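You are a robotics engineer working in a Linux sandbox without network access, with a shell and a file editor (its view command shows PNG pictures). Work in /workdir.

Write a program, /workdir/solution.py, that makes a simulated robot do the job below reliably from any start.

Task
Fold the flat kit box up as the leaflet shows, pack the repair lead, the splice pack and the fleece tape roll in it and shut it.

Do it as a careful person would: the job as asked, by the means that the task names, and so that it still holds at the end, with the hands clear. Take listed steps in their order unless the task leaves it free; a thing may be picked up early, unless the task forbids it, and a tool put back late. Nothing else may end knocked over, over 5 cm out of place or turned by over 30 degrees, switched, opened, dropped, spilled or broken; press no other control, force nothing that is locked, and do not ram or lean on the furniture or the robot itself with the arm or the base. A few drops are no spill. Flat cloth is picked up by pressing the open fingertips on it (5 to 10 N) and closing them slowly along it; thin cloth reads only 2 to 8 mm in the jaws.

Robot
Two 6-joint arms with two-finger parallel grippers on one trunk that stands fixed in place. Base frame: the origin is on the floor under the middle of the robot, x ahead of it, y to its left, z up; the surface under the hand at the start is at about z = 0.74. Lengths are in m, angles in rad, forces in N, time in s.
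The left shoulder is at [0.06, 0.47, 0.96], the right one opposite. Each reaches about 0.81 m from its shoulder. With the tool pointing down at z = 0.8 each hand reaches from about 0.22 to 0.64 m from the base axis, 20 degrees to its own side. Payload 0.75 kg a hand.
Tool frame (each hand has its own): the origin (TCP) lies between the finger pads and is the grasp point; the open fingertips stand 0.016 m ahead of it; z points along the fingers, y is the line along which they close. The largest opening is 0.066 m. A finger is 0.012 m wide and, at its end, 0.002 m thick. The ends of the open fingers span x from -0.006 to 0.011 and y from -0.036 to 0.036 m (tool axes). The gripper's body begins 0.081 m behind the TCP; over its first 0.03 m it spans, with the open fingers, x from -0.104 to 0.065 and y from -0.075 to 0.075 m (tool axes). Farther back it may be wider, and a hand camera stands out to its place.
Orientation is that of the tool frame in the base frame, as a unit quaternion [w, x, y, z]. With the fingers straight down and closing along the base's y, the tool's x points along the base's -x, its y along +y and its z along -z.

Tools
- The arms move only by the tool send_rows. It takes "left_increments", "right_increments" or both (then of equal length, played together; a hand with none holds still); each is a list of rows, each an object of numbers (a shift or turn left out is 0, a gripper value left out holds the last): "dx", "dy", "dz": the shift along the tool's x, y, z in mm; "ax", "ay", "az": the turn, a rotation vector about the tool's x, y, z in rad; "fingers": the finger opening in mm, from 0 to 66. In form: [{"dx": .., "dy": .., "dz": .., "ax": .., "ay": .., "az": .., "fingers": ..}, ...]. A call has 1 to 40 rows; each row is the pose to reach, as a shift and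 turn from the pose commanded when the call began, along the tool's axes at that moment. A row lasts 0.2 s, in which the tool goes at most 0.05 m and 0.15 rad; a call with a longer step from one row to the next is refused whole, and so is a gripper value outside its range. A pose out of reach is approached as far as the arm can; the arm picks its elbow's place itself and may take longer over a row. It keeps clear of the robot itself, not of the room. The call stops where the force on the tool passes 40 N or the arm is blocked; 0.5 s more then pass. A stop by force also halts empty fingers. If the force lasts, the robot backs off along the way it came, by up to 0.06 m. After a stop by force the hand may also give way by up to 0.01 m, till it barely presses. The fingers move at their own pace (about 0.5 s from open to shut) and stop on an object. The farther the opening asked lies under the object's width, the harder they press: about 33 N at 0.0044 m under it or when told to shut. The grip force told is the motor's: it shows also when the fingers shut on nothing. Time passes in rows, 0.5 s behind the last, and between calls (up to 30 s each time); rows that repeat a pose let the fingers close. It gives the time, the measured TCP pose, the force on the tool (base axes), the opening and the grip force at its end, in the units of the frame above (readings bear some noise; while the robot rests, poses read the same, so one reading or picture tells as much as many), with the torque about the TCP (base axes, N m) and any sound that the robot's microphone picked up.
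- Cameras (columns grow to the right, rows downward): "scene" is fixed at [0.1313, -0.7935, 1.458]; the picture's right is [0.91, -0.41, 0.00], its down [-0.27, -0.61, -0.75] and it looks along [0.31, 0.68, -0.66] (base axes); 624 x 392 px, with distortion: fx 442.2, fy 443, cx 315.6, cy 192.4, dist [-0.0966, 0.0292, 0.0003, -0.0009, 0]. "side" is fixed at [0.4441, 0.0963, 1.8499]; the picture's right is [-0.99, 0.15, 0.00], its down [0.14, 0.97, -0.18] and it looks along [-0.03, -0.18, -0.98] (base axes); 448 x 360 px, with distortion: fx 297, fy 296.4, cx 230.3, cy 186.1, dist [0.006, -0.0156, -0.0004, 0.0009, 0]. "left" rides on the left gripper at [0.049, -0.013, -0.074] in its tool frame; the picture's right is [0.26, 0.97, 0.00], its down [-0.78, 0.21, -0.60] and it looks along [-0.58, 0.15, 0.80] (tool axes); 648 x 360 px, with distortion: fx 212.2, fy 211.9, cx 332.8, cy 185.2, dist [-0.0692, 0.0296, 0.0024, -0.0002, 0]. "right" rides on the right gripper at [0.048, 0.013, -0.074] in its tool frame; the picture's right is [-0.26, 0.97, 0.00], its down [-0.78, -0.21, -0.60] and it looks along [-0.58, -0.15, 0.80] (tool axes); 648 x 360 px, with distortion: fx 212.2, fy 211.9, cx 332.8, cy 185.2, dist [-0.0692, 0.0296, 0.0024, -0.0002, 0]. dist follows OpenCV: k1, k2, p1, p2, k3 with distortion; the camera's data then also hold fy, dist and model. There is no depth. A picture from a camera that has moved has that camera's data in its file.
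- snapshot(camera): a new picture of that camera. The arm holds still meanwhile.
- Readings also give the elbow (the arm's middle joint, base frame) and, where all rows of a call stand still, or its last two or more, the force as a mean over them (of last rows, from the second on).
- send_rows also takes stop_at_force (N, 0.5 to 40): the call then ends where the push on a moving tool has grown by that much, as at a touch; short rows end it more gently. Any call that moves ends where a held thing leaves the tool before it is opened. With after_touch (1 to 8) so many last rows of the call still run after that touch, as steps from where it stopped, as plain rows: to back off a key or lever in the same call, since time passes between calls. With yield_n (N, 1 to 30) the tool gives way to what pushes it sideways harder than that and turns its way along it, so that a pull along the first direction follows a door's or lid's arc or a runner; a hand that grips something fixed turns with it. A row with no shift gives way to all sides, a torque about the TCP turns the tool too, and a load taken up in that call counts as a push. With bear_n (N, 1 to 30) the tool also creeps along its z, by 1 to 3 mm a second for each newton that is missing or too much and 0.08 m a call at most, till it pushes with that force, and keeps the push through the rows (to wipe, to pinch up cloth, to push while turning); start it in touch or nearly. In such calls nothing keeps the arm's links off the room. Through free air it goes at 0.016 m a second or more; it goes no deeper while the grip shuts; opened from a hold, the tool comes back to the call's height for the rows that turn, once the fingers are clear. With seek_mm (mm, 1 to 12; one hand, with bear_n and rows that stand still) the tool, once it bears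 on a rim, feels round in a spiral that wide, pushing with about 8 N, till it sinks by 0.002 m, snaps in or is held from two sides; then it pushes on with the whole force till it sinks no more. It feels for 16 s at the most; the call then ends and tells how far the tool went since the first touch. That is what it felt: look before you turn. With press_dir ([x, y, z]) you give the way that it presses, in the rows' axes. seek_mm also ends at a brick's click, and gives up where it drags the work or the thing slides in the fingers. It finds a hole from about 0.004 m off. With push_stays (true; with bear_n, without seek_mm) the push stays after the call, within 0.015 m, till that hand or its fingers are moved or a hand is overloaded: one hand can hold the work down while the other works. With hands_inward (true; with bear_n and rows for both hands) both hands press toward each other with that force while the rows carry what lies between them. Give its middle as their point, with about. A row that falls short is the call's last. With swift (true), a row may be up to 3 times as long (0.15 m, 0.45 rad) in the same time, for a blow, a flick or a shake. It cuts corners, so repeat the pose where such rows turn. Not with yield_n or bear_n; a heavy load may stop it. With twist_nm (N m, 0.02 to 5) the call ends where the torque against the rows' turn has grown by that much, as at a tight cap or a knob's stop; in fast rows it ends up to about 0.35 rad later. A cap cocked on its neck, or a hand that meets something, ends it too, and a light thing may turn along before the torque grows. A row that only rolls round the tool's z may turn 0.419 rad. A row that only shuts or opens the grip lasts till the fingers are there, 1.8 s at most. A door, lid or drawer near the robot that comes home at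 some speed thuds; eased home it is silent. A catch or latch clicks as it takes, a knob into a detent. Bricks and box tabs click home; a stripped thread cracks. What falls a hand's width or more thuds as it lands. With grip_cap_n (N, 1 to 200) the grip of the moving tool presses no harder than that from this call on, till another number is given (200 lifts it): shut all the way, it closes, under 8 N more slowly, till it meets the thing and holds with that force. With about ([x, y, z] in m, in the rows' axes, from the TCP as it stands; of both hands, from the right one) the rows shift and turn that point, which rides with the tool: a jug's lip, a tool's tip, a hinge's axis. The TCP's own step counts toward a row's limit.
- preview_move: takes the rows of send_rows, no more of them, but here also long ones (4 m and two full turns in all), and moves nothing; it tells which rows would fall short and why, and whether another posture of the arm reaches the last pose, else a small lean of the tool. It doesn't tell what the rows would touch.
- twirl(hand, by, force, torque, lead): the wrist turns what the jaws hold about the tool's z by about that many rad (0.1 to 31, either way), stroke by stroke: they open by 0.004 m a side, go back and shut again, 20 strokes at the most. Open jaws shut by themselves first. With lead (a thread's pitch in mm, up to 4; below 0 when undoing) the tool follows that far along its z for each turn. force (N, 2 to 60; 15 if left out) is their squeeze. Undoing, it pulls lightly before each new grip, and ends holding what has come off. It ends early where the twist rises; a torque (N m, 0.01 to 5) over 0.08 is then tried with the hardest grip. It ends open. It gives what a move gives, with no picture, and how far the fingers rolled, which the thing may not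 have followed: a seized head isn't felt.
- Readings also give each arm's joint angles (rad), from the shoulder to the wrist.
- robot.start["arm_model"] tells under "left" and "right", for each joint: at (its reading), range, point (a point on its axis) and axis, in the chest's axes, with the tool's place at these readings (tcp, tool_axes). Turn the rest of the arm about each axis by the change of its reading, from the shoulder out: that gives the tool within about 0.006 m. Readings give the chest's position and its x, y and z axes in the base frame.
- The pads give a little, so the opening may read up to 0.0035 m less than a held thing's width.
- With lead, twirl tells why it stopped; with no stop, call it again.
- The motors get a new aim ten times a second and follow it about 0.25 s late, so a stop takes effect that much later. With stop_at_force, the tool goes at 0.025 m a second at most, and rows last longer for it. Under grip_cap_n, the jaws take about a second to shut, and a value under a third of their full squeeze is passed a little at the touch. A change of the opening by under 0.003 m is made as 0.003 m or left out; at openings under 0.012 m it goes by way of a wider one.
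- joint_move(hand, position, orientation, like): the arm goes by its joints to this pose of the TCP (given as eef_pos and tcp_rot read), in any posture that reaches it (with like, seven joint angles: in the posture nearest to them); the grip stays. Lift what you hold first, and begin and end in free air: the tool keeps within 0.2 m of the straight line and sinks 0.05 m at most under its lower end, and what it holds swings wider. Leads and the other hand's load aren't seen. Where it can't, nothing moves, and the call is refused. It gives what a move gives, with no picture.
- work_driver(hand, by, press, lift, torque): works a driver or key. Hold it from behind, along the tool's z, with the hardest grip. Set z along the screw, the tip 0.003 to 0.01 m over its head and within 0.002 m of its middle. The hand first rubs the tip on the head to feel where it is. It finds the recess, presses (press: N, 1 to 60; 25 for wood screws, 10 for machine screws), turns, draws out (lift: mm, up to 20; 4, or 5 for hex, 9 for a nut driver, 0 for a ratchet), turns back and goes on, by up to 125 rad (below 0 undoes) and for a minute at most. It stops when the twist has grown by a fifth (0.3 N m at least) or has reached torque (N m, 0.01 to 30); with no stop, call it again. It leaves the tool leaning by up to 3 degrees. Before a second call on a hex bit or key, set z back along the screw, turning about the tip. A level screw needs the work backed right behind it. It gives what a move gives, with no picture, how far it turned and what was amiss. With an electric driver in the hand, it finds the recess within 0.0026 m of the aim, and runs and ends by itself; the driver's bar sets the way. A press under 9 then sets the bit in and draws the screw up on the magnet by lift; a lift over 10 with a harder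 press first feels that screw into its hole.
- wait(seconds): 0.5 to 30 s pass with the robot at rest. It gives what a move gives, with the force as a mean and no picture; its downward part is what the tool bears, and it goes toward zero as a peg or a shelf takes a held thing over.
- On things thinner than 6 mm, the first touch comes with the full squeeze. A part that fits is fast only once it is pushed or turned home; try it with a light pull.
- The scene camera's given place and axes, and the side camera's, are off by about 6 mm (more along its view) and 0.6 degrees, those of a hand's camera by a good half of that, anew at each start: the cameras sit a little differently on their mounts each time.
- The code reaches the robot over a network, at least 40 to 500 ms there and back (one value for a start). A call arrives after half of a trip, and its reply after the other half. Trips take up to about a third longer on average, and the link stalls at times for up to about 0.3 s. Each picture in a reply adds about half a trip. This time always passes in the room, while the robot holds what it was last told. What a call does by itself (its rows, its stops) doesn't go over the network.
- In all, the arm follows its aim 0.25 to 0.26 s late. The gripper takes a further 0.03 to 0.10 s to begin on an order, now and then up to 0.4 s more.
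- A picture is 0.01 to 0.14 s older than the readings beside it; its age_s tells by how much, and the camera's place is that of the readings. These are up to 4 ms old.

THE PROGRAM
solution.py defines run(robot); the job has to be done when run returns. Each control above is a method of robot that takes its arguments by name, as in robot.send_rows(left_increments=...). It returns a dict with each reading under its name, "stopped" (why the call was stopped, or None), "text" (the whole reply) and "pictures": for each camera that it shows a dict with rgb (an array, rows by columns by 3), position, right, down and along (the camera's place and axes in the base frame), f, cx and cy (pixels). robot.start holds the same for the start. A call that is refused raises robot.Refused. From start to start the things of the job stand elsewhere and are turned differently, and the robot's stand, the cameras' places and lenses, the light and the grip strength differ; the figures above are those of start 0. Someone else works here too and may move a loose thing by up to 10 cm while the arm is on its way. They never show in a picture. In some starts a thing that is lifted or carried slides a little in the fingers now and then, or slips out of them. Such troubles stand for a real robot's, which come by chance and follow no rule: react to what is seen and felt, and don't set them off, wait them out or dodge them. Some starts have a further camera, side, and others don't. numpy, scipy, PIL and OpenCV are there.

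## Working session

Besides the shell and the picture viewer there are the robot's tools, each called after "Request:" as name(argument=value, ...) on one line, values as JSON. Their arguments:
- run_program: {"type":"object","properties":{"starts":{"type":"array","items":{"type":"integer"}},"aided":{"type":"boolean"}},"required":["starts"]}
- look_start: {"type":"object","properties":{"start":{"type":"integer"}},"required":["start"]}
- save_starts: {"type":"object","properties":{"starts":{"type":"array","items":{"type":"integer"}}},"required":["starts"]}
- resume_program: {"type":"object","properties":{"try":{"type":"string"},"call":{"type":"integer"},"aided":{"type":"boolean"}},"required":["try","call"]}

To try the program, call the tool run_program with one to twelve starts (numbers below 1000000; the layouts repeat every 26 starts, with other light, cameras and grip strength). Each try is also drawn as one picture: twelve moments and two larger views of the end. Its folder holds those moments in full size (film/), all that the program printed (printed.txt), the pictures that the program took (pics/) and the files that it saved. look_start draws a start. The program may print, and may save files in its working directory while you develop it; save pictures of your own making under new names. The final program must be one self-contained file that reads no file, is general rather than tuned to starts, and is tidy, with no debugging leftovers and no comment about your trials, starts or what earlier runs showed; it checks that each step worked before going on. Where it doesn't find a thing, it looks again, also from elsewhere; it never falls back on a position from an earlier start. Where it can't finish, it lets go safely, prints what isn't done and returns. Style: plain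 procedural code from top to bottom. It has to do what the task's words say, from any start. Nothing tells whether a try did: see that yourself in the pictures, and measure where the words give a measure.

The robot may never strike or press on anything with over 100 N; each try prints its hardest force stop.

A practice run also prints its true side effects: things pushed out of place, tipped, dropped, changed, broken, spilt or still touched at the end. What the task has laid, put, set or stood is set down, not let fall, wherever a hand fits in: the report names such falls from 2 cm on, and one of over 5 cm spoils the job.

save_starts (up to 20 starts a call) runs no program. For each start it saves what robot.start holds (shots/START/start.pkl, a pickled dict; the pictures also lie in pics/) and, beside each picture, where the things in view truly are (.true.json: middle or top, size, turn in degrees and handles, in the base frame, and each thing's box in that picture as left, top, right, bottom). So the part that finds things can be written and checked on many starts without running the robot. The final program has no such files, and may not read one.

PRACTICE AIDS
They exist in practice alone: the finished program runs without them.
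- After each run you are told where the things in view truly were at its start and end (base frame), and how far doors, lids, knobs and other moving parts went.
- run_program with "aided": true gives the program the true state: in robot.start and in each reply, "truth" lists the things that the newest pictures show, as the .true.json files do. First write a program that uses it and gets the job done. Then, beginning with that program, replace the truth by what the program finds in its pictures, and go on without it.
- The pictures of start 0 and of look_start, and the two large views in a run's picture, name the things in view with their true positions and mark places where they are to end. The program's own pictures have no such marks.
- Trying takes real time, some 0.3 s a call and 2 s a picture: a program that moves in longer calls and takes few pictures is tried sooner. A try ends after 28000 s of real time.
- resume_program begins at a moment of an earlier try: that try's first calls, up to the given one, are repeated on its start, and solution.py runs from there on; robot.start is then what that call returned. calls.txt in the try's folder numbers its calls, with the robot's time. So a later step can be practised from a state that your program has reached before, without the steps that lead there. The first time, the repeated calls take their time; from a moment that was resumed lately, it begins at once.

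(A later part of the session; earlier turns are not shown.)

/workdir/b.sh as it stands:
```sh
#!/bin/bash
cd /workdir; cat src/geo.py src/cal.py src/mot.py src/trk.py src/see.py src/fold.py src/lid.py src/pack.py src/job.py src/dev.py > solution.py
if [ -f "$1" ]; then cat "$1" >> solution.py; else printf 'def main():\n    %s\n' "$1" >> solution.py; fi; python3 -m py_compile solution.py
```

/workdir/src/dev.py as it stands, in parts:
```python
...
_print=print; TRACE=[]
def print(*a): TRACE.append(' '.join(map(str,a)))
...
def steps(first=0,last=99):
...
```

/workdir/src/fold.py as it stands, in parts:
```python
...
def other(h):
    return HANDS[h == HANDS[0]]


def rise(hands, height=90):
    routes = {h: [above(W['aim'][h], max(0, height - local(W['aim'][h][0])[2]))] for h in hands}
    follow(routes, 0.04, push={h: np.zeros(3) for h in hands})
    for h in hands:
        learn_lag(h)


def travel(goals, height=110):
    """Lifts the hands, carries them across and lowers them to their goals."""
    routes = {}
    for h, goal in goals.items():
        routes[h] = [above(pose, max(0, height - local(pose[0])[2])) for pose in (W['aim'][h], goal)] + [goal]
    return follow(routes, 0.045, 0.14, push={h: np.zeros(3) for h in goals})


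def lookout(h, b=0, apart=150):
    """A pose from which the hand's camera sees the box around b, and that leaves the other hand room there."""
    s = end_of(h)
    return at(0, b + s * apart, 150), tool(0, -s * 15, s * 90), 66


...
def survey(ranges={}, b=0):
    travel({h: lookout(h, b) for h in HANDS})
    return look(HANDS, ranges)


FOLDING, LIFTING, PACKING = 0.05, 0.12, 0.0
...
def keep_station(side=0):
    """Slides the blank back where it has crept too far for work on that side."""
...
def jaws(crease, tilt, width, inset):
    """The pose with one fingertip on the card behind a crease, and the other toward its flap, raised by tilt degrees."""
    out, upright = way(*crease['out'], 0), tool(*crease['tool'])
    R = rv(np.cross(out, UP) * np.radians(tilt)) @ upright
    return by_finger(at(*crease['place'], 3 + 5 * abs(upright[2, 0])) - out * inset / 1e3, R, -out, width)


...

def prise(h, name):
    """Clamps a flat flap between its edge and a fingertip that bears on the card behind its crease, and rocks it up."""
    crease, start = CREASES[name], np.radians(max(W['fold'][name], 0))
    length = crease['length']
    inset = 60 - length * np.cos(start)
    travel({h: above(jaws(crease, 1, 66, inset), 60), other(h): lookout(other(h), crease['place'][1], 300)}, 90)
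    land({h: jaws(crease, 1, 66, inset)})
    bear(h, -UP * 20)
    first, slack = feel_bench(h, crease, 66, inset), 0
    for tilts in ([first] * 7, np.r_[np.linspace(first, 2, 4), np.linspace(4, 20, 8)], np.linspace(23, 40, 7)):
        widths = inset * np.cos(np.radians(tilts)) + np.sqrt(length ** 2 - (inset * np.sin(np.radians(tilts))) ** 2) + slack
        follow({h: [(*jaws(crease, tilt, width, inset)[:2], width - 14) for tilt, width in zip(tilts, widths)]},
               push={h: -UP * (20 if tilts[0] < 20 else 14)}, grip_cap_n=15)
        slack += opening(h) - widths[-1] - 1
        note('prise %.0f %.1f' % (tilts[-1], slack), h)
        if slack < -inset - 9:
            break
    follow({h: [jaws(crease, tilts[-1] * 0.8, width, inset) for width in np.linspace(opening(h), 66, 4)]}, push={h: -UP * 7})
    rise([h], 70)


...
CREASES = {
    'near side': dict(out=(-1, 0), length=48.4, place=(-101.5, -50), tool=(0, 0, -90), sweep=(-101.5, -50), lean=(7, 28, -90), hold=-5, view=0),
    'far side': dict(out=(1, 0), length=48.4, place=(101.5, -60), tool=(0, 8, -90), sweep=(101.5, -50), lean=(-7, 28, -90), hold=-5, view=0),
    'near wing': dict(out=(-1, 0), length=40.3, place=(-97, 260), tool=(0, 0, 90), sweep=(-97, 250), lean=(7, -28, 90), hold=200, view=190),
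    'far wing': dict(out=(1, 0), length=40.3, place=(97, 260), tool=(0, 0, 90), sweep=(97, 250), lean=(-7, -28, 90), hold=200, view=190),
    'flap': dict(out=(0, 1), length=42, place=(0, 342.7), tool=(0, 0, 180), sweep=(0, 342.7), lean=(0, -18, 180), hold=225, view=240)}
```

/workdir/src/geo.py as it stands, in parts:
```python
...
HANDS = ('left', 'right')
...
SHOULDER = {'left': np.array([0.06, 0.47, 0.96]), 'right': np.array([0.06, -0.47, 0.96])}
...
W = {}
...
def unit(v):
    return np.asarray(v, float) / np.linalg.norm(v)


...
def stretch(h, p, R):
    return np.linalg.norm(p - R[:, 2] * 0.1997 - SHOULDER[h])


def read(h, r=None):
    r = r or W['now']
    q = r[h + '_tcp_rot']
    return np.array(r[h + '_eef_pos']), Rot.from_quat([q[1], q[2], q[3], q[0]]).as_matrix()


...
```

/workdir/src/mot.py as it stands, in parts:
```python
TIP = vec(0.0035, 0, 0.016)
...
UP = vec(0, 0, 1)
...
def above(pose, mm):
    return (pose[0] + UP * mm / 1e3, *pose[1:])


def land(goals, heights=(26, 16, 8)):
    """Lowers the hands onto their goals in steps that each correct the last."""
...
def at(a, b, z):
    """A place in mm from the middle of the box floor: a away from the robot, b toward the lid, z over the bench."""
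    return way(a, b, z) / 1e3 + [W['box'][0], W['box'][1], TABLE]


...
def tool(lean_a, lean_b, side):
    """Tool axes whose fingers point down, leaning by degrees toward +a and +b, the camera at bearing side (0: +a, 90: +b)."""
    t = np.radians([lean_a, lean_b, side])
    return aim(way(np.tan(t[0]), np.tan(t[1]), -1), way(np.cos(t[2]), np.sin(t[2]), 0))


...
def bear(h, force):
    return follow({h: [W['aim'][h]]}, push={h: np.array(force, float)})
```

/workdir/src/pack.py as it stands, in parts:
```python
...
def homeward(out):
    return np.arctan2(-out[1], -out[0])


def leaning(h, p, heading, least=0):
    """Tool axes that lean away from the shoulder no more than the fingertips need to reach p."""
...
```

```bash
cd /workdir; grep -v -e 'prise' runs/053_start0/trace.txt | cut -c1-150 | head -150
```

```text
== 0 find the box #0 t0
cal 14 0.08499999999999999 [ 432.5   -50.81 3162.15]
== True  |423 -54 741 -179 t0
== 1 make room for the blank #16 t20
  spot #30 repair 0.89 [423. 331.] 230 d [8. 7.] z750 t0
  spot #30 splice 0.85 [567. 321.] 126 d [9. 5.] z751 t0
  spot #30 fleece 0.72 [ 527. -491.] 0 d [9. 2.] z749 t0
  spot #32 repair 0.92 [423. 328.] 230 d [8. 4.] z750 t0
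  spot #34 repair 0.82 [426. 328.] 230 d [11.  4.] z750 t0
  grip repair lead #38 w37.5 g19 F7
  put repair lead #44 w37.5 g19 F8
  spot #48 repair 0.93 [399. 379.] 180 d [9. 3.] z750 t0
  spot #50 splice 0.83 [569. 321.] 126 d [11.  5.] z751 t0
  spot #52 splice 0.79 [569. 320.] 126 d [11.  4.] z751 t0
  grip splice pack #56 w44.6 g17 F14
  put splice pack #62 w44.6 g18 F7
  spot #66 splice 0.80 [562. 379.] 91 d [11.  4.] z751 t0
fit #69 q0.73 432 -51 181.2 d9 3 0.2
fit #80 q0.69 406 43 179.1 d9 3 0.1
== True  |397 40 742 179 t0
== 2 fold the sides up #81 t124
fit #84 q0.66 407 43 179.1 d10 3 0.1
  bench -4.8 #103 w65.7 g0 F14
fit #111 q0.67 418 41 178.3 d9 3 0.3 nesi 9/0?
  bench -2.5 #123 w65.7 g0 F16
fit #131 q0.71 431 37 179.0 d9 3 -0.0 nesi 22/0?
  resync [  0.   0.   0. -26.   0.  21.] #139 w66.0 g0 F5
  lift Ns=57 #144 w66.0 g0 F13
  NEAR 15 call 147
  NEAR 14 call 148
  top Ns=134 #149 w66.0 g0 F16
fit #156 q0.74 428 31 179.4 d10 4 0.4 nesi 80/134?
fit #167 q0.74 407 46 179.5 d10 3 0.5
  call 173 stopped in row 1 (left hand): force at 40 N 
  bench -4.8 #186 w66.0 g0 F29
fit #193 q0.68 394 47 180.4 d10 3 0.4 fasi 0/0?
  bench -2.2 #204 w65.1 g0 F29
fit #212 q0.66 388 48 181.1 d10 3 0.1 fasi 0/0?
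  bench -2.2 #223 w65.4 g0 F28
fit #231 q0.65 377 47 182.7 d10 4 -0.3 fasi 0/0?
  bench -2.2 #242 w66.0 g0 F33
fit #250 q0.62 365 42 184.6 d10 3 -0.4 fasi 1/0?
fit #261 q0.68 394 49 181.7 d10 3 -0.3
  bench -1.8 #271 w65.4 g0 F27
fit #279 q0.66 383 49 183.1 d9 4 0.1 fasi 16/0?
  lift Fs=52 Ns=80 #292 w66.0 g0 F28
  NEAR 15 call 296
  top Fs=135 Ns=80 #297 w66.0 g0 F11
fit #304 q0.66 380 44 183.2 d9 4 0.2 fasi 83/82
== True Fs=82 |371 40 742 -177 t0
== 3 fold the ears in #305 t471
fit #316 q0.67 396 49 180.8 d8 4 -0.2
  ear Fs=82 Nfe=83 Ns=77 #330 w66.0 g0 F10
  ear Ffe=85 Fs=76 Nfe=83 Ns=77 #338 w66.0 g0 F9
fit #342 q0.69 394 45 181.1 d9 4 0.1 nesi 78/77? fasi 77/76? nefrea 84/82 fafrea 86/85
  ear Ffe=85 Fs=76 Nbe=83 Nfe=82 Ns=70 #356 w66.0 g0 F8
  ear Fbe=85 Ffe=85 Fs=76 Nbe=83 Nfe=82 Ns=70 #364 w66.0 g0 F7
  side Fbe=85 Ffe=85 Fs=92 Nbe=83 Nfe=82 Ns=70 #369 w66.0 g1 F32
  side Fbe=85 Ffe=85 Fs=82 Nbe=83 Nfe=82 Ns=92 #375 w66.0 g0 F27
fit #380 q0.72 390 46 180.5 d9 1 -0.5 nesi 81/92? fasi 83/82? nebaea 77/83 fabaea 79/85
== True Fbe=85 Ffe=85 Nbe=83 Nfe=82 |381 45 741 -179 t0
== 4 roll the front wall and lock it #381 t633
  wall #391 w1.9 g33 F5
  tilt Fbe=85 Ffe=85 Fs=82 Nbe=83 Nfe=82 Ns=79 #393 w0.6 g0 F6
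  under Fbe=85 Ffe=85 Fs=82 Nbe=83 Nfe=82 Ns=79 #395 w0.0 g0 F14
  down Fbe=85 Ffe=85 Fs=82 Nbe=83 Nfe=82 Ns=91 fw=11 in=6 top=6 #397 w0.0 g0 F15
  raise Fbe=85 Ffe=85 Fs=82 Nbe=83 Nfe=83 Ns=90 fw=15 in=8 top=9 #399 w0.0 g0 F9
  raise Fbe=85 Ffe=85 Fs=82 Nbe=83 Nfe=83 Ns=90 fw=24 in=8 top=9 #401 w0.3 g0 F11
  raise Fbe=85 Ffe=85 Fs=82 Nbe=83 Nfe=85 Ns=90 fw=34 in=9 top=10 #403 w0.3 g0 F12
  raise Fbe=85 Ffe=85 Fs=82 Nbe=83 Nfe=86 Ns=90 fw=42 in=9 top=10 #405 w0.3 g0 F11
  raise Fbe=85 Ffe=85 Fs=82 Nbe=83 Nfe=87 Ns=90 fw=53 in=8 top=9 #407 w0.3 g0 F10
  raise Fbe=85 Ffe=85 Fs=82 Nbe=83 Nfe=88 Ns=90 fw=67 in=7 top=8 #409 w0.3 g0 F9
  raise Fbe=85 Ffe=87 Fs=82 Nbe=83 Nfe=89 Ns=90 fw=75 in=5 top=6 #411 w0.3 g0 F14
  raise Fbe=85 Ffe=88 Fs=81 Nbe=83 Nfe=89 Ns=90 fw=83 in=5 top=6 #413 w0.3 g0 F15
  roll 15 48 Fbe=85 Ffe=91 Fs=81 Nbe=83 Nfe=90 Ns=90 fw=90 in=5 top=6 #415 w47.4 g0 F6
  roll 30 48 Fbe=85 Ffe=92 Fs=81 Nbe=83 Nfe=93 Ns=90 fw=91 in=9 top=12 #417 w47.1 g0 F18
  roll 45 46 Fbe=85 Ffe=95 Fs=81 Nbe=83 Nfe=103 Ns=90 fw=91 in=11 top=25 #419 w44.3 g0 F18
  roll 60 45 Fbe=85 Ffe=98 Fs=81 Nbe=83 Nfe=109 Ns=90 fw=91 in=11 top=48 #421 w44.0 g0 F20
  roll 75 44 Fbe=85 Ffe=99 Fs=83 Nbe=83 Nfe=112 Ns=90 fw=91 in=16 top=58 #423 w43.7 g0 F23
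  roll 90 45 Fbe=85 Ffe=99 Fs=84 Nbe=83 Nfe=106 Ns=90 fw=91 in=36 top=59 #425 w44.0 g0 F23
  roll 105 44 Fbe=85 Ffe=95 Fs=86 Nbe=83 Nfe=90 Ns=90 fw=90 in=48 top=66 #427 w44.6 g0 F15
  roll 120 43 Fbe=85 Ffe=94 Fs=88 Nbe=83 Nfe=90 Ns=90 fw=90 in=48 top=79 #429 w41.5 g0 F16
  roll 135 38 Fbe=85 Ffe=92 Fs=90 Nbe=83 Nfe=90 Ns=90 fw=90 in=47 top=92 #431 w35.7 g1 F10
  roll 150 31 Fbe=85 Ffe=91 Fs=90 Nbe=83 Nfe=91 Ns=90 fw=90 in=53 top=97 #433 w26.7 g3 F13
  close 28 Fbe=85 Ffe=90 Fs=90 Nbe=83 Nfe=90 Ns=90 fw=90 in=55 top=96 #437 w28.5 g2 F2
  close 22 Fbe=85 Ffe=90 Fs=90 Nbe=83 Nfe=90 Ns=91 fw=89 in=62 top=97 #439 w23.2 g7 F16
  close 16 Fbe=85 Ffe=90 Fs=90 Nbe=83 Nfe=90 Ns=91 fw=89 in=68 top=93 #441 w21.4 g27 F18
  close 10 Fbe=85 Ffe=90 Fs=89 Nbe=83 Nfe=90 Ns=91 fw=89 in=78 top=86 #443 w19.5 g28 F12
  close 0 Fbe=85 Ffe=90 Fs=89 Nbe=83 Nfe=90 Ns=91 fw=89 in=80 top=84 #445 w18.9 g26 F10
  lean 4 Fbe=85 Ffe=90 Fs=89 Nbe=83 Nfe=90 Ns=91 fw=89 in=100 top=72 #447 w13.3 g30 F13
  lean 8 Fbe=85 Ffe=90 Fs=89 Nbe=83 Nfe=90 Ns=91 fw=90 in=110 top=70 #449 w10.2 g31 F16
  lean 12 Fbe=85 Ffe=90 Fs=89 Nbe=83 Nfe=90 Ns=91 fw=90 in=108 top=68 #451 w12.4 g33 F17
  lean 6 Fbe=85 Ffe=90 Fs=89 Nbe=83 Nfe=90 Ns=91 fw=90 in=108 top=70 #453 w10.2 g31 F22
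  lean 2 Fbe=85 Ffe=90 Fs=89 Nbe=83 Nfe=90 Ns=91 fw=90 in=109 top=70 #455 w9.3 g28 F23
  lean -2 Fbe=85 Ffe=90 Fs=88 Nbe=83 Nfe=90 Ns=91 fw=90 in=106 top=74 #457 w8.4 g25 F21
  call 458 heard: click, click
  lean -6 Fbe=85 Ffe=90 Fs=89 Nbe=83 Nfe=90 Ns=91 fw=90 in=101 top=80 #459 w9.0 g27 F23
fit #466 q0.78 394 38 178.5 d9 1 0.5
== True Fbe=85 Ffe=90 Fs=89 Nbe=83 Nfe=90 fw=90 in=100 top=79 |385 37 742 178 t0
```

```bash
cd /workdir && cat runs/053_start17/trace.txt | cut -c1-150 | awk '/prise|bench/{printf "%s ", $2" "$3" "$5; next}{print}'
```

```text
== 0 find the box #0 t0
cal 14 0.09 [ 503.41  221.19 3053.67]
== True  |504 216 741 174 t0
== 1 make room for the blank #16 t18
  spot #30 repair 0.90 [722. 412.] 293 d [-9.  5.] z750 t0
  spot #30 splice 0.73 [607. 499.] 125 d [-3.  3.] z751 t0
  spot #30 fleece 0.72 [ 630. -363.] 0 d [2. 4.] z749 t0
  STRETCH 0.606 call 31
  call 31 right hand out of reach, approached as far as the arm can: row 11 (row 11: the arm is stretched; short by 0.003 m and 0.0 rad)
fit #33 q0.46 503 217 174.9 d-1 1 0.9
  STRETCH 0.606 call 34
fit #44 q0.62 420 67 178.5 d-0 3 0.5
fit #55 q0.61 400 49 180.0 d1 3 0.0
  spot #57 fleece 0.77 [ 631. -363.] 0 d [3. 4.] z749 t0
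  spot #59 fleece 0.82 [ 632. -363.] 0 d [4. 4.] z749 t0
  grip fleece tape roll #63 w54.6 g18 F25
  put fleece tape roll #69 w54.6 g18 F9
  spot #73 fleece 0.78 [ 582. -419.] 0 d [4. 5.] z749 t0
  resync [  0.   7. -17.   0.   0.   0.] #74 w65.9 g0 F23
  spot #75 repair 0.84 [723. 411.] 294 d [-8.  4.] z750 t0
  drag #81 w24.1 g0 F11
  spot #84 repair 0.62 [462. 540.] 291 d [-5.  2.] z750 t0
== True  |399 46 742 180 t0
== 2 fold the sides up #85 t116
fit #88 q0.60 400 49 180.1 d1 3 0.1
-4.8 #107 g0 -5 -4.7 w56.3 20 -15.2 w44.9 40 -13.4 w44.3 fit #115 q0.60 412 48 181.2 d1 3 0.2 nesi 26/0?
  lift Ns=55 #128 w65.9 g0 F11
  NEAR 14 call 131
  top Ns=135 #132 w65.9 g0 F17
fit #139 q0.63 410 43 181.5 d0 3 0.5 nesi 81/135?
fit #150 q0.60 403 48 181.1 d1 2 0.1
-2.2 #161 g0 -2 -4.9 w56.1 20 -20.8 w39.3 fit #168 q0.61 394 47 182.3 d1 2 0.3 fasi 1/0?
-1.8 #178 g0 -2 -13.7 w47.3 20 -27.6 w32.5 fit #185 q0.62 385 48 183.3 d0 3 0.3 fasi 0/0?
-1.5 #194 g0 -2 -2.0 w59.0 20 -16.2 w43.9 40 -32.9 w24.8 fit #202 q0.60 383 47 183.7 d2 2 0.7 fasi 2/0?
-1.5 #211 g0 -2 -11.2 w49.8 20 -26.8 w33.4 fit #218 q0.61 374 47 184.6 d1 2 0.6 fasi 1/0?
fit #229 q0.62 388 50 182.6 d0 2 0.6
-1.5 #238 g0 -2 -2.4 w58.6 20 -17.1 w43.0 40 -31.2 w26.5 fit #246 q0.58 383 50 183.6 d2 2 0.6 fasi 2/0?
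-2.2 #257 g0 -2 -12.1 w48.9 20 -28.1 w32.1 fit #264 q0.61 372 50 184.4 d1 2 0.4 fasi -0/0?
fit #275 q0.64 392 50 181.9 d1 3 0.9
-1.5 #284 g0 -2 -3.5 w57.5 20 -18.3 w41.8 40 -33.3 w24.4 fit #292 q0.62 384 50 182.7 d0 2 0.7 fasi 0/0?
  resync [ 0.  0. 15.  0.  0.  0.] #294 w65.9 g0 F5
-2.2 #303 g0 -2 -13.5 w47.5 20 -29.0 w31.1 fit #310 q0.60 376 50 183.2 d1 2 0.2 fasi 1/0?
-1.5 #319 g0 -2 -13.7 w47.3 20 -29.9 w30.2 fit #326 q0.60 366 53 183.7 d0 2 0.7 fasi 1/0?
-1.8 #336 g0 -2 -13.5 w47.5 20 -29.0 w31.1 fit #343 q0.59 352 52 184.9 d1 2 0.9 fasi -0/0?
== False  |351 50 741 -176 t0
```

```bash
cd /workdir && python3 - <<'E'
s=open('src/fold.py').read()
s=s.replace('''    travel({h: above(jaws(crease, 1, 66, inset), 60), other(h): lookout(other(h), crease['place'][1], 300)}, 90)
    land({h: jaws(crease, 1, 66, inset)})
''','''    travel({h: above(jaws(crease, 1, 66, inset), 60), other(h): above(bracing(other(h), *crease['brace']), 60)}, 90)
    land({h: jaws(crease, 1, 66, inset), other(h): bracing(other(h), *crease['brace'])})
    bear(other(h), -UP * 20)
''').replace("grip_cap_n=15)","grip_cap_n=W.get('cap', 15))").replace('''push={h: -UP * 7})
    rise([h], 70)''','''push={h: -UP * 7})
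    rise(HANDS, 70)''')
s=s.replace('''def prise(h''','''def bracing(h, a, b):
    p = at(a, b, 5)
    return p, leaning(h, p, homeward(unit(p - SHOULDER[h])), 22), 6


def prise(h''')
s=s.replace("place=(-101.5, -50), tool=(0, 0, -90),","place=(-101.5, -30), tool=(0, 0, -90), brace=(60, -25),")
s=s.replace("place=(101.5, -60), tool=(0, 8, -90),","place=(101.5, -60), tool=(0, 8, -90), brace=(-55, -55),")
s=s.replace("place=(-97, 260), tool=(0, 0, 90),","place=(-97, 230), tool=(0, 0, 90), brace=(60, 225),")
s=s.replace("place=(97, 260), tool=(0, 0, 90),","place=(97, 260), tool=(0, 0, 90), brace=(-55, 250),")
s=s.replace("place=(0, 342.7), tool=(0, 0, 180),","place=(0, 342.7), tool=(0, 0, 180), brace=(0, 180),")
s=s.replace('''    return at(0, b + s * apart, 150), tool(0, -s * 15, s * 90), 66''','''    p, R = at(0, b + s * apart, 150), tool(0, -s * 15, s * 90)
    return p - unit(p - SHOULDER[h]) * [1.2, 1.2, 0] * max(0, stretch(h, p - R @ TIP, R) - 0.57), R, 66''')
open('src/fold.py','w').write(s)
E
cat > src/e30.py <<'E'
def main():
    steps(0,1); W['cap']=18; out=[]
    for n in CREASES:
        h=W['front' if 'side' in n else 'back']; W['station']=FOLDING if 'side' in n else LIFTING
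        for k in range(3):
            keep_station(CREASES[n]['out'][0]); b=W['box'].copy(); print('--',n)
            prise(h,n); survey({n:(0,36)},CREASES[n]['view'])
            out.append('%s %.0f (%.0f)'%(n,W['fold'][n],np.linalg.norm(W['box'][:2]-b[:2])*1e3))
            if W['fold'][n]>11: break
    _print(*out,sep='; ')
E
./b.sh src/e30.py; cat > tr.sh <<'E'
#!/bin/bash
# compact trace: tr.sh runs/X [from-pattern]
sed -n "/${2:-.}/,\$p" $1/trace.txt | cut -c1-${3:-130} | awk '/^  (prise|bench)/{printf "%s%s ", $2, ($1=="prise"?":"$3:"|"); next}{print}'
E
chmod +x tr.sh
```

```text
(no output)
```

Request:
run_program(starts=[17,10,3], aided=true)

```text
start 17: the program ran to its end; ended at 548 s after 424 calls; force stops 12, the hardest at 42 N; side effects: none; picture: runs/054_start17/film.png
truly, at the start (base frame, m): flat kit box middle [0.504, 0.216, 0.741], turned 174.0 degrees; repair lead middle [0.731, 0.407, 0.75], turned -68.0 degrees; flat kit box inside top [0.504, 0.215, 0.743], turned 174.0 degrees; splice pack middle [0.61, 0.496, 0.751], turned 124.0 degrees; fleece tape roll middle [0.628, -0.367, 0.749], turned -52.0 degrees; flat kit box right front ear middle [0.392, 0.355, 0.741], turned to -0.0 degrees (shut 90.0, open 0.0); flat kit box right side middle [0.379, 0.228, 0.741], turned to 0.0 degrees (shut 90.0, open 0.0); flat kit box front wall middle [0.517, 0.341, 0.741], turned to -0.0 degrees (shut 90.0, open 0.0); flat kit box wall top middle [0.519, 0.369, 0.741], turned to -0.0 degrees (shut 90.0, open 0.0); flat kit box right lid wing middle [0.365, -0.021, 0.741], turned to 0.0 degrees (shut 90.0, open 0.0); flat kit box inner wall middle [0.522, 0.395, 0.741], turned to 0.0 degrees (shut 90.0, open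 0.0); flat kit box right back ear middle [0.367, 0.104, 0.741], turned to 0.0 degrees (shut 90.0, open 0.0); flat kit box lid middle [0.481, -0.029, 0.741], turned to 0.0 degrees (shut 90.0, open 0.0); flat kit box lid flap middle [0.469, -0.144, 0.741], turned to 0.0 degrees (shut 90.0, open 0.0); flat kit box back wall middle [0.492, 0.091, 0.741], turned to -0.0 degrees (shut 90.0, open 0.0); flat kit box left front ear middle [0.642, 0.331, 0.741], turned to -0.0 degrees (shut 90.0, open 0.0)
truly, at the end (base frame, m): flat kit box middle [0.411, 0.127, 0.742], turned 177.0 degrees; repair lead middle [0.548, 0.65, 0.75], turned -68.0 degrees; flat kit box inside top [0.411, 0.125, 0.743], turned 177.0 degrees; splice pack middle [0.599, 0.494, 0.751], turned 122.0 degrees; fleece tape roll middle [0.576, -0.423, 0.749], turned -62.0 degrees; flat kit box lid flap middle [0.394, -0.234, 0.747], turned to 17.5 degrees (shut 90.0, open 0.0); flat kit box back wall middle [0.405, 0.001, 0.742], turned to -0.0 degrees (shut 90.0, open 0.0); flat kit box lid middle [0.399, -0.119, 0.741], turned to 0.0 degrees (shut 90.0, open 0.0); flat kit box right lid wing middle [0.283, -0.117, 0.742], turned to 1.1 degrees (shut 90.0, open 0.0); flat kit box left lid wing middle [0.514, -0.128, 0.746], turned to 14.7 degrees (shut 90.0, open 0.0); flat kit box right back ear middle [0.279, 0.008, 0.742], turned to 0.5 degrees (shut 90.0, open 0.0); flat kit box left back ear middle [0.53, -0.004, 0.747], turned to 0.2 degrees (shut 90.0, open 0.0); flat kit box right side middle [0.285, 0.133, 0.742], turned to 0.1 degrees (shut 90.0, open 0.0); flat kit box left side middle [0.536, 0.121, 0.746], turned to 11.8 degrees (shut 90.0, open 0.0); flat kit box front wall middle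 [0.417, 0.253, 0.742], turned to -0.0 degrees (shut 90.0, open 0.0); flat kit box right front ear middle [0.291, 0.26, 0.742], turned to 0.6 degrees (shut 90.0, open 0.0)
truly, parts that move: flat kit box right front ear turns from 90 (shut) to 0 (open) degrees: -0 at the start, -0 to 1.3 on the way, 0.6 at the end; flat kit box right side turns from 90 (shut) to 0 (open) degrees: 0 at the start, -0.1 to 0.7 on the way, 0.1 at the end; flat kit box front wall turns from 90 (shut) to 0 (open) degrees: -0 at the start, -0.1 to 0.2 on the way, -0 at the end; flat kit box wall top turns from 90 (shut) to 0 (open) degrees: -0 at the start, -0 to 0.2 on the way, 0.1 at the end; flat kit box right lid wing turns from 90 (shut) to 0 (open) degrees: 0 at the start, 0 to 1.2 on the way, 1.1 at the end; flat kit box inner wall turns from 90 (shut) to 0 (open) degrees: 0 at the start, 0 to 0 on the way, -0 at the end; flat kit box right back ear turns from 90 (shut) to 0 (open) degrees: 0 at the start, 0 to 1.1 on the way, 0.5 at the end; flat kit box lid turns from 90 (shut) to 0 (open) degrees: 0 at the start, -0.1 to 0.2 on the way, 0 at the end
0#16 1#85 t117 stops 0
near side 3 (40); near side 1 (15); near side 5 (28); far side 7 (10); far side 13 (22); near wing 24 (29); far wing 0 (7); far wing 1 (2); far wing 12 (4); flap 8 (7); flap 13 (6)

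start 10: the program ran to its end; ended at 362 s after 307 calls; force stops 10, the hardest at 40 N; side effects: none; picture: runs/054_start10/film.png
truly, at the start (base frame, m): flat kit box middle [0.495, -0.048, 0.741], turned 5.0 degrees; repair lead middle [0.441, 0.443, 0.75], turned -164.0 degrees; flat kit box inside top [0.495, -0.046, 0.743], turned 5.0 degrees; splice pack middle [0.644, 0.406, 0.751], turned 166.0 degrees; fleece tape roll middle [0.535, -0.428, 0.749], turned -154.0 degrees; flat kit box left lid wing middle [0.36, 0.192, 0.741], turned to 0.0 degrees (shut 90.0, open 0.0); flat kit box left front ear middle [0.38, -0.185, 0.741], turned to -0.0 degrees (shut 90.0, open 0.0); flat kit box left side middle [0.37, -0.058, 0.741], turned to 0.0 degrees (shut 90.0, open 0.0); flat kit box lid middle [0.476, 0.197, 0.741], turned to 0.0 degrees (shut 90.0, open 0.0); flat kit box lid flap middle [0.467, 0.313, 0.741], turned to 0.0 degrees (shut 90.0, open 0.0); flat kit box left back ear middle [0.36, 0.067, 0.741], turned to 0.0 degrees (shut 90.0, open 0.0); flat kit box back wall middle [0.485, 0.077, 0.741], turned to -0.0 degrees (shut 90.0, open 0.0); flat kit box front wall middle [0.505, -0.173, 0.741], turned to -0.0 degrees (shut 90.0, open 0.0); flat kit box wall top middle [0.507, -0.201, 0.741], turned to -0.0 degrees (shut 90.0, open 0.0); flat kit box inner wall middle [0.509, -0.228, 0.741], turned to 0.0 degrees (shut 90.0, open 0.0); flat kit box right lid wing middle [0.591, 0.21, 0.741], turned to 0.0 degrees (shut 90.0, open 0.0)
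truly, at the end (base frame, m): flat kit box middle [0.401, -0.137, 0.742], turned 1.0 degrees; repair lead middle [0.441, 0.443, 0.75], turned -164.0 degrees; flat kit box inside top [0.401, -0.135, 0.743], turned 1.0 degrees; splice pack middle [0.582, 0.539, 0.751], turned 90.0 degrees; fleece tape roll middle [0.535, -0.428, 0.749], turned -154.0 degrees; flat kit box lid flap middle [0.396, 0.225, 0.746], turned to 13.2 degrees (shut 90.0, open 0.0); flat kit box back wall middle [0.399, -0.011, 0.742], turned to -0.0 degrees (shut 90.0, open 0.0); flat kit box lid middle [0.398, 0.11, 0.741], turned to 0.0 degrees (shut 90.0, open 0.0); flat kit box right lid wing middle [0.513, 0.114, 0.746], turned to 14.0 degrees (shut 90.0, open 0.0); flat kit box right back ear middle [0.524, -0.01, 0.748], turned to 0.4 degrees (shut 90.0, open 0.0); flat kit box left lid wing middle [0.282, 0.112, 0.742], turned to 1.3 degrees (shut 90.0, open 0.0); flat kit box left back ear middle [0.274, -0.013, 0.742], turned to 0.2 degrees (shut 90.0, open 0.0); flat kit box right side middle [0.525, -0.135, 0.748], turned to 15.8 degrees (shut 90.0, open 0.0); flat kit box left side middle [0.275, -0.138, 0.742], turned to 0.1 degrees (shut 90.0, open 0.0); flat kit box front wall middle [0.402, -0.262, 0.742], turned to 0.1 degrees (shut 90.0, open 0.0); flat kit box right front ear middle [0.527, -0.262, 0.748], turned to 0.4 degrees (shut 90.0, open 0.0)
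truly, parts that move: flat kit box left lid wing turns from 90 (shut) to 0 (open) degrees: 0 at the start, 0 to 1.3 on the way, 1.3 at the end; flat kit box left front ear turns from 90 (shut) to 0 (open) degrees: -0 at the start, -0 to 0.2 on the way, 0.1 at the end; flat kit box left side turns from 90 (shut) to 0 (open) degrees: 0 at the start, 0 to 1.7 on the way, 0.1 at the end; flat kit box lid turns from 90 (shut) to 0 (open) degrees: 0 at the start, 0 to 0.2 on the way, 0 at the end; flat kit box lid flap turns from 90 (shut) to 0 (open) degrees: 0 at the start, 0 to 33.3 on the way, 13.2 at the end; flat kit box left back ear turns from 90 (shut) to 0 (open) degrees: 0 at the start, 0 to 0.3 on the way, 0.2 at the end; flat kit box back wall turns from 90 (shut) to 0 (open) degrees: -0 at the start, -0.2 to 0.1 on the way, -0 at the end; flat kit box front wall turns from 90 (shut) to 0 (open) degrees: -0 at the start, -0.1 to 0.4 on the way, 0.1 at the end
0#16 1#74 t87 stops 0
near side 22 (24); far side 1 (11); far side 3 (6); far side 16 (7); near wing 29 (28); far wing 13 (7); flap 11 (5)

start 3: the program ran to its end; ended at 713 s after 494 calls; force stops 21, the hardest at 54 N; side effects: none; picture: runs/054_start3/film.png
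truly, at the start (base frame, m): flat kit box middle [0.447, 0.177, 0.741], turned 166.0 degrees; repair lead middle [0.337, 0.4, 0.75], turned 61.0 degrees; flat kit box inside top [0.447, 0.175, 0.743], turned 166.0 degrees; splice pack middle [0.569, 0.456, 0.751], turned 167.0 degrees; fleece tape roll middle [0.436, -0.308, 0.749], turned 92.0 degrees; flat kit box right front ear middle [0.355, 0.33, 0.741], turned to -0.0 degrees (shut 90.0, open 0.0); flat kit box lid middle [0.389, -0.063, 0.741], turned to 0.0 degrees (shut 90.0, open 0.0); flat kit box right side middle [0.325, 0.206, 0.741], turned to 0.0 degrees (shut 90.0, open 0.0); flat kit box right lid wing middle [0.275, -0.038, 0.741], turned to 0.0 degrees (shut 90.0, open 0.0); flat kit box front wall middle [0.477, 0.299, 0.741], turned to -0.0 degrees (shut 90.0, open 0.0); flat kit box back wall middle [0.417, 0.054, 0.741], turned to -0.0 degrees (shut 90.0, open 0.0); flat kit box wall top middle [0.484, 0.325, 0.741], turned to -0.0 degrees (shut 90.0, open 0.0); flat kit box inner wall middle [0.49, 0.351, 0.741], turned to 0.0 degrees (shut 90.0, open 0.0); flat kit box right back ear middle [0.296, 0.085, 0.741], turned to 0.0 degrees (shut 90.0, open 0.0); flat kit box lid flap middle [0.361, -0.175, 0.741], turned to 0.0 degrees (shut 90.0, open 0.0); flat kit box left lid wing middle [0.501, -0.093, 0.741], turned to 0.0 degrees (shut 90.0, open 0.0)
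truly, at the end (base frame, m): flat kit box middle [0.391, 0.139, 0.742], turned -177.0 degrees; repair lead middle [0.356, 0.46, 0.75], turned 1.0 degrees; splice pack middle [0.569, 0.456, 0.751], turned 167.0 degrees; fleece tape roll middle [0.438, -0.42, 0.749], turned 68.0 degrees; flat kit box lid flap middle [0.411, -0.222, 0.747], turned to 15.6 degrees (shut 90.0, open 0.0); flat kit box back wall middle [0.398, 0.014, 0.742], turned to -0.0 degrees (shut 90.0, open 0.0); flat kit box lid middle [0.405, -0.107, 0.741], turned to 0.0 degrees (shut 90.0, open 0.0); flat kit box left lid wing middle [0.519, -0.104, 0.748], turned to 19.5 degrees (shut 90.0, open 0.0); flat kit box left back ear middle [0.523, 0.021, 0.747], turned to 0.1 degrees (shut 90.0, open 0.0); flat kit box right back ear middle [0.273, 0.008, 0.742], turned to 0.3 degrees (shut 90.0, open 0.0); flat kit box right lid wing middle [0.289, -0.116, 0.742], turned to 0.9 degrees (shut 90.0, open 0.0); flat kit box left side middle [0.516, 0.146, 0.747], turned to 12.9 degrees (shut 90.0, open 0.0); flat kit box right side middle [0.266, 0.133, 0.742], turned to 0.4 degrees (shut 90.0, open 0.0); flat kit box front wall middle [0.385, 0.265, 0.742], turned to 0.1 degrees (shut 90.0, open 0.0); flat kit box left front ear middle [0.509, 0.273, 0.747], turned to -0.1 degrees (shut 90.0, open 0.0); flat kit box right front ear middle [0.259, 0.26, 0.742], turned to 0.4 degrees (shut 90.0, open 0.0)
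truly, parts that move: flat kit box right front ear turns from 90 (shut) to 0 (open) degrees: -0 at the start, -0 to 0.4 on the way, 0.4 at the end; flat kit box lid turns from 90 (shut) to 0 (open) degrees: 0 at the start, -0.1 to 0.2 on the way, 0 at the end; flat kit box right side turns from 90 (shut) to 0 (open) degrees: 0 at the start, 0 to 0.5 on the way, 0.4 at the end; flat kit box right lid wing turns from 90 (shut) to 0 (open) degrees: 0 at the start, 0 to 1.5 on the way, 0.9 at the end; flat kit box front wall turns from 90 (shut) to 0 (open) degrees: -0 at the start, -0 to 0.6 on the way, 0.1 at the end; flat kit box back wall turns from 90 (shut) to 0 (open) degrees: -0 at the start, -0.2 to 0.2 on the way, -0 at the end; flat kit box wall top turns from 90 (shut) to 0 (open) degrees: -0 at the start, -0.1 to -0 on the way, -0 at the end; flat kit box inner wall turns from 90 (shut) to 0 (open) degrees: 0 at the start, -0.1 to 0 on the way, -0 at the end
0#16 1#81 t119 stops 0
near side 0 (37); near side 1 (19); near side 1 (13); far side 7 (15); far side 15 (18); near wing -1 (34); near wing 0 (14); near wing -5 (32); far wing 1 (12); far wing 2 (23); far wing 15 (12); flap 6 (12); flap 7 (16); flap 13 (5)
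```

```bash
cd /workdir; ./tr.sh runs/054_start10 '^-- '; ./tr.sh runs/054_start17 '^-- ' | head -42
```

```text
-- near side
  NEAR 2 call 75
  NEAR 2 call 76
  NEAR 3 call 77
  NEAR 5 call 78
  NEAR 4 call 79
  NEAR 3 call 80
  call 80 stopped in row 2 (left hand): force at 40 N 
  NEAR 8 call 81
  NEAR 6 call 82
  NEAR 7 call 83
  NEAR 8 call 84
  NEAR 8 call 85
  NEAR 8 call 86
  NEAR 9 call 87
  NEAR 9 call 88
  NEAR 9 call 89
  NEAR 10 call 90
  NEAR 10 call 91
  NEAR 11 call 92
  NEAR 11 call 93
  NEAR 12 call 94
-4.8|   NEAR 11 call 95
-5:-11.7   NEAR 3 call 96
  call 96 stopped in row 12 (right hand): force at 40 N  (hand on the other arm)
20:-24.9   NEAR 1 call 97
  NEAR 2 call 98
  resync [-11.   5.  12. -14.  -5. -24.] #98 w6.2 g0 F16
  NEAR 2 call 99
  call 99 stopped in row 4 (left hand): force at 40 N 
fit #102 q0.45 425 -35 1.4 d-2 -1 0.4 nesi 22/0
fit #102 q0.45 425 -35 1.4 d-2 -1 0.4 nesi 22/0
  NEAR 1 call 103
  call 103 left hand out of reach, approached as far as the arm can: row 3 (row 3: the arm would meet the other arm; short by 0.02
  NEAR 1 call 104
  call 104 left hand out of reach, approached as far as the arm can: row 1 (row 1: the arm would meet the other arm; short by 0.01
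  NEAR 1 call 105
fit #113 q0.56 407 -49 0.3 d-0 -1 0.3
-- far side
  call 120 stopped in row 1 (right hand): force at 40 N 
-4.8| -5:-13.9   NEAR 5 call 135
20:-29.3   NEAR 9 call 136
  call 137 left hand out of reach, approached as far as the arm can: row 3 (row 3: the arm would meet the other arm; short by 0.01
  resync [  0. -13.   0.   0.   0.   0.] #137 w5.9 g0 F8
  resync [  0. -12.   0.   0.   0.   0.] #137 w65.6 g0 F8
  NEAR 14 call 138
fit #140 q0.56 396 -52 -1.4 d-1 -1 -0.4 fasi 1/0?
-- far side
  resync [  0.   0. -14.   0.   1.   0.] #142 w65.6 g0 F5
  resync [  0. -12.   0.   0.   0.   0.] #142 w5.9 g0 F8
-1.8| -2:-12.8   NEAR 2 call 153
20:-29.3   NEAR 14 call 154
fit #158 q0.53 391 -50 -4.1 d-1 -2 -0.1 fasi 3/0?
fit #169 q0.53 400 -47 -1.3 d-1 -1 -0.3
-- far side
-1.8| -2:-12.7   NEAR 6 call 182
20:-15.1   NEAR 2 call 183
  call 183 right hand out of reach, approached as far as the arm can: row 6 (row 6: the arm would meet the other arm; short by 0.0
40:-25.5   NEAR 2 call 184
  call 184 right hand out of reach, approached as far as the arm can: row 1 (row 1: the arm would meet the other arm; short by 0.0
  NEAR 2 call 185
  call 185 left hand out of reach, approached as far as the arm can: row 2 (row 2: the arm would meet the other arm; short by 0.01
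  resync [  0. -15.   0.   0.   0.   0.] #185 w66.0 g0 F9
  NEAR 3 call 186
  call 186 left hand out of reach, approached as far as the arm can: row 2 (row 2: the arm would meet the other arm; short by 0.02
fit #189 q0.47 394 -43 -4.0 d-2 -2 -0.0 fasi 17/16
fit #189 q0.47 394 -43 -4.0 d-2 -2 0.0 fasi 16/16
  NEAR 2 call 190
  call 190 left hand out of reach, approached as far as the arm can: row 1 (row 1: the arm would meet the other arm; short by 0.00
  NEAR 1 call 191
  call 191 left hand out of reach, approached as far as the arm can: row 1 (row 1: the arm would meet the other arm; short by 0.01
  NEAR 1 call 192
  call 192 left hand out of reach, approached as far as the arm can: row 1 (row 1: the arm would meet the other arm; short by 0.02
  NEAR 1 call 193
  call 193 stopped in row 1 (left hand): the arm was blocked (arm near the other arm)
  NEAR 1 call 194
  call 194 left hand out of reach, approached as far as the arm can: row 1 (row 1: the arm would meet the other arm; short by 0.02
  NEAR 2 call 195
  call 195 left hand out of reach, approached as far as the arm can: row 1 (row 1: the arm would meet the other arm; short by 0.00
  NEAR 1 call 196
  call 196 right hand out of reach, approached as far as the arm can: row 4 (row 4: the arm would meet the other arm; short by 0.0
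  NEAR 1 call 197
  call 197 left hand out of reach, approached as far as the arm can: row 1 (row 1: the arm would meet the other arm; short by 0.04
  resync [  0. -14.   0.   0.   0.   0.] #197 w20.0 g0 F26
  NEAR 2 call 198
  call 198 left hand out of reach, approached as far as the arm can: row 1 (row 1: the arm would meet the other arm; short by 0.04
fit #201 q0.42 397 -42 -4.0 d1 -1 -0.0
fit #201 q0.42 397 -42 -4.0 d1 -1 -0.0
  NEAR 1 call 202
  call 202 left hand out of reach, approached as far as the arm can: row 1 (row 1: the arm would meet the other arm; short by 0.02
  NEAR 1 call 203
  call 203 right hand out of reach, approached as far as the arm can: row 2 (row 2: the arm would meet the other arm; short by 0.0
  NEAR 2 call 204
  call 204 stopped in row 7 (left hand): force at 40 N  (hand on the other arm)
  NEAR 2 call 205
  resync [  0. -15.   7.   0.  -3.   0.] #209 w21.1 g0 F8
fit #213 q0.50 407 -57 -4.3 d-0 -2 -0.3
fit #213 q0.50 407 -57 -4.3 d-0 -2 -0.3
fit #224 q0.53 399 -112 -1.0 d-1 -1 0.0
-- near wing
  NEAR 3 call 225
  NEAR 3 call 226
  NEAR 3 call 227
  NEAR 2 call 228
  NEAR 3 call 229
  NEAR 5 call 230
  NEAR 4 call 231
  NEAR 16 call 232
-4.8|   NEAR 5 call 245
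-5:-8.1   NEAR 1 call 246
  call 246 stopped in row 3 (left hand): force at 40 N 
20:2.8   NEAR 1 call 247
  call 247 left hand out of reach, approached as far as the arm can: row 5 (row 5: the arm would meet the other arm; short by 0.00
40:-2.6   NEAR 0 call 248
  call 248 left hand out of reach, approached as far as the arm can: row 3 (row 3: the arm would meet the other arm; short by 0.00
  NEAR 2 call 249
  call 249 right hand out of reach, approached as far as the arm can: row 3 (row 3: the arm would meet the other arm; short by 0.0
  resync [  0. -13.   0.   0.   0.   0.] #249 w65.8 g0 F14
  NEAR 2 call 250
  call 250 right hand out of reach, approached as far as the arm can: row 1 (row 1: the arm would meet the other arm; short by 0.0
fit #253 q0.59 423 -127 -2.9 d-1 -2 -0.9 newi 29/1
fit #253 q0.59 423 -127 -2.9 d-1 -2 -0.9 newi 29/1
  NEAR 2 call 254
  call 254 left hand out of reach, approached as far as the arm can: row 3 (row 3: the arm would meet the other arm; short by 0.01
  NEAR 4 call 255
  call 255 stopped in row 2 (right hand): force at 40 N  (hand on the other arm)
  resync [  0. -14.   0.   0.   0.   0.] #255 w54.8 g0 F22
  NEAR 4 call 256
fit #264 q0.54 399 -128 -1.3 d-2 -2 -0.3
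-- far wing
  resync [ 0. 19.  0.  0.  0.  0.] #266 w5.9 g0 F22
-2.5| -2:-13.0   NEAR 6 call 279
20:-22.5   NEAR 1 call 280
  call 280 left hand out of reach, approached as far as the arm can: row 6 (row 6: the arm would meet the other arm; short by 0.00
40:-36.4   NEAR 2 call 281
  call 281 left hand out of reach, approached as far as the arm can: row 1 (row 1: the arm would meet the other arm; short by 0.03
  NEAR 2 call 282
  call 282 right hand out of reach, approached as far as the arm can: row 2 (row 2: the arm would meet the other arm; short by 0.0
  resync [  0. -13.   0.   0.   0.   0.] #282 w66.0 g0 F11
  resync [  0. -13.   0.   0.   0.   0.] #282 w5.9 g0 F21
  NEAR 1 call 283
  call 283 left hand out of reach, approached as far as the arm can: row 3 (row 3: the arm would meet the other arm; short by 0.00
fit #285 q0.56 403 -134 1.5 d2 -2 0.5 fawi 13/14
-- flap
  NEAR 3 call 286
  call 286 right hand out of reach, approached as far as the arm can: row 1 (row 1: the arm would meet the other arm; short by 0.0
  NEAR 2 call 287
  call 287 left hand out of reach, approached as far as the arm can: row 1 (row 1: the arm would meet the other arm; short by 0.00
  NEAR 1 call 288
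  call 288 stopped in row 7 (right hand): force at 40 N 
  resync [  0. -13.   0.   0.   0.   0.] #288 w5.9 g0 F0
  NEAR 1 call 289
-2.8| -3:-5.1   NEAR 16 call 301
20:-10.0   NEAR 2 call 302
  call 302 left hand out of reach, approached as far as the arm can: row 4 (row 4: the arm would meet the other arm; short by 0.00
40:-10.3   NEAR 4 call 303
  call 303 left hand out of reach, approached as far as the arm can: row 1 (row 1: the arm would meet the other arm; short by 0.01
  NEAR 3 call 304
  call 304 right hand out of reach, approached as far as the arm can: row 1 (row 1: the arm would meet the other arm; short by 0.0
  resync [  0. -13.   0.   0.   0.   0.] #304 w66.0 g0 F19
  resync [  0. -13.   0.   0.   0.   0.] #304 w5.9 g0 F17
  NEAR 2 call 305
  call 305 left hand out of reach, approached as far as the arm can: row 1 (row 1: the arm would meet the other arm; short by 0.01
fit #307 q0.56 401 -138 0.8 d-0 -1 -0.2 fl 11/13
-- near side
  NEAR 6 call 86
  NEAR 5 call 87
  NEAR 4 call 88
  NEAR 5 call 89
  NEAR 4 call 90
  NEAR 9 call 91
  NEAR 11 call 92
-4.8| -5:-4.5   NEAR 2 call 107
  call 107 stopped in row 10 (left hand): force at 40 N  (hand on the other arm)
20:-17.5   NEAR 1 call 108
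  call 108 left hand out of reach, approached as far as the arm can: row 5 (row 5: the arm would meet the other arm; short by 0.00
40:-28.9   NEAR 2 call 109
  call 109 left hand out of reach, approached as far as the arm can: row 2 (row 2: the arm would meet the other arm; short by 0.00
  NEAR 2 call 110
  call 110 right hand out of reach, approached as far as the arm can: row 1 (row 1: the arm would meet the other arm; short by 0.0
  resync [  0. -13.   0.   0.   0.   0.] #110 w65.7 g0 F16
  NEAR 4 call 111
fit #114 q0.63 438 32 177.9 d1 4 0.9 nesi 3/0
fit #114 q0.63 438 32 177.9 d1 4 0.9 nesi 3/0
-- near side
  NEAR 4 call 115
  call 115 stopped in row 7 (right hand): force at 40 N  (hand on the other arm)
  NEAR 5 call 116
  resync [  0. -12.   0.   0.   0.   0.] #116 w65.7 g0 F14
  resync [  0. -37.  28.   0.   0.   0.] #116 w7.3 g0 F25
  NEAR 4 call 117
  NEAR 1 call 118
  NEAR 2 call 119
  NEAR 7 call 120
  NEAR 7 call 121
-4.8|   NEAR 13 call 135
-5:-8.5   NEAR 2 call 136
  call 136 stopped in row 11 (left hand): force at 40 N  (hand on the other arm)
20:-23.0   NEAR 3 call 137
  NEAR 2 call 138
  call 138 stopped in row 4 (right hand): force at 40 N  (hand on the other arm)
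  resync [  0. -12.   0.   0.   0.   0.] #138 w65.9 g0 F3
  NEAR 4 call 139
fit #141 q0.64 451 25 177.2 d1 4 0.2 nesi 1/0?
  resync [ 0. 16. -7.  0.  0.  0.] #144 w19.5 g0 F9
fit #152 q0.62 416 52 177.6 d1 3 0.6
```

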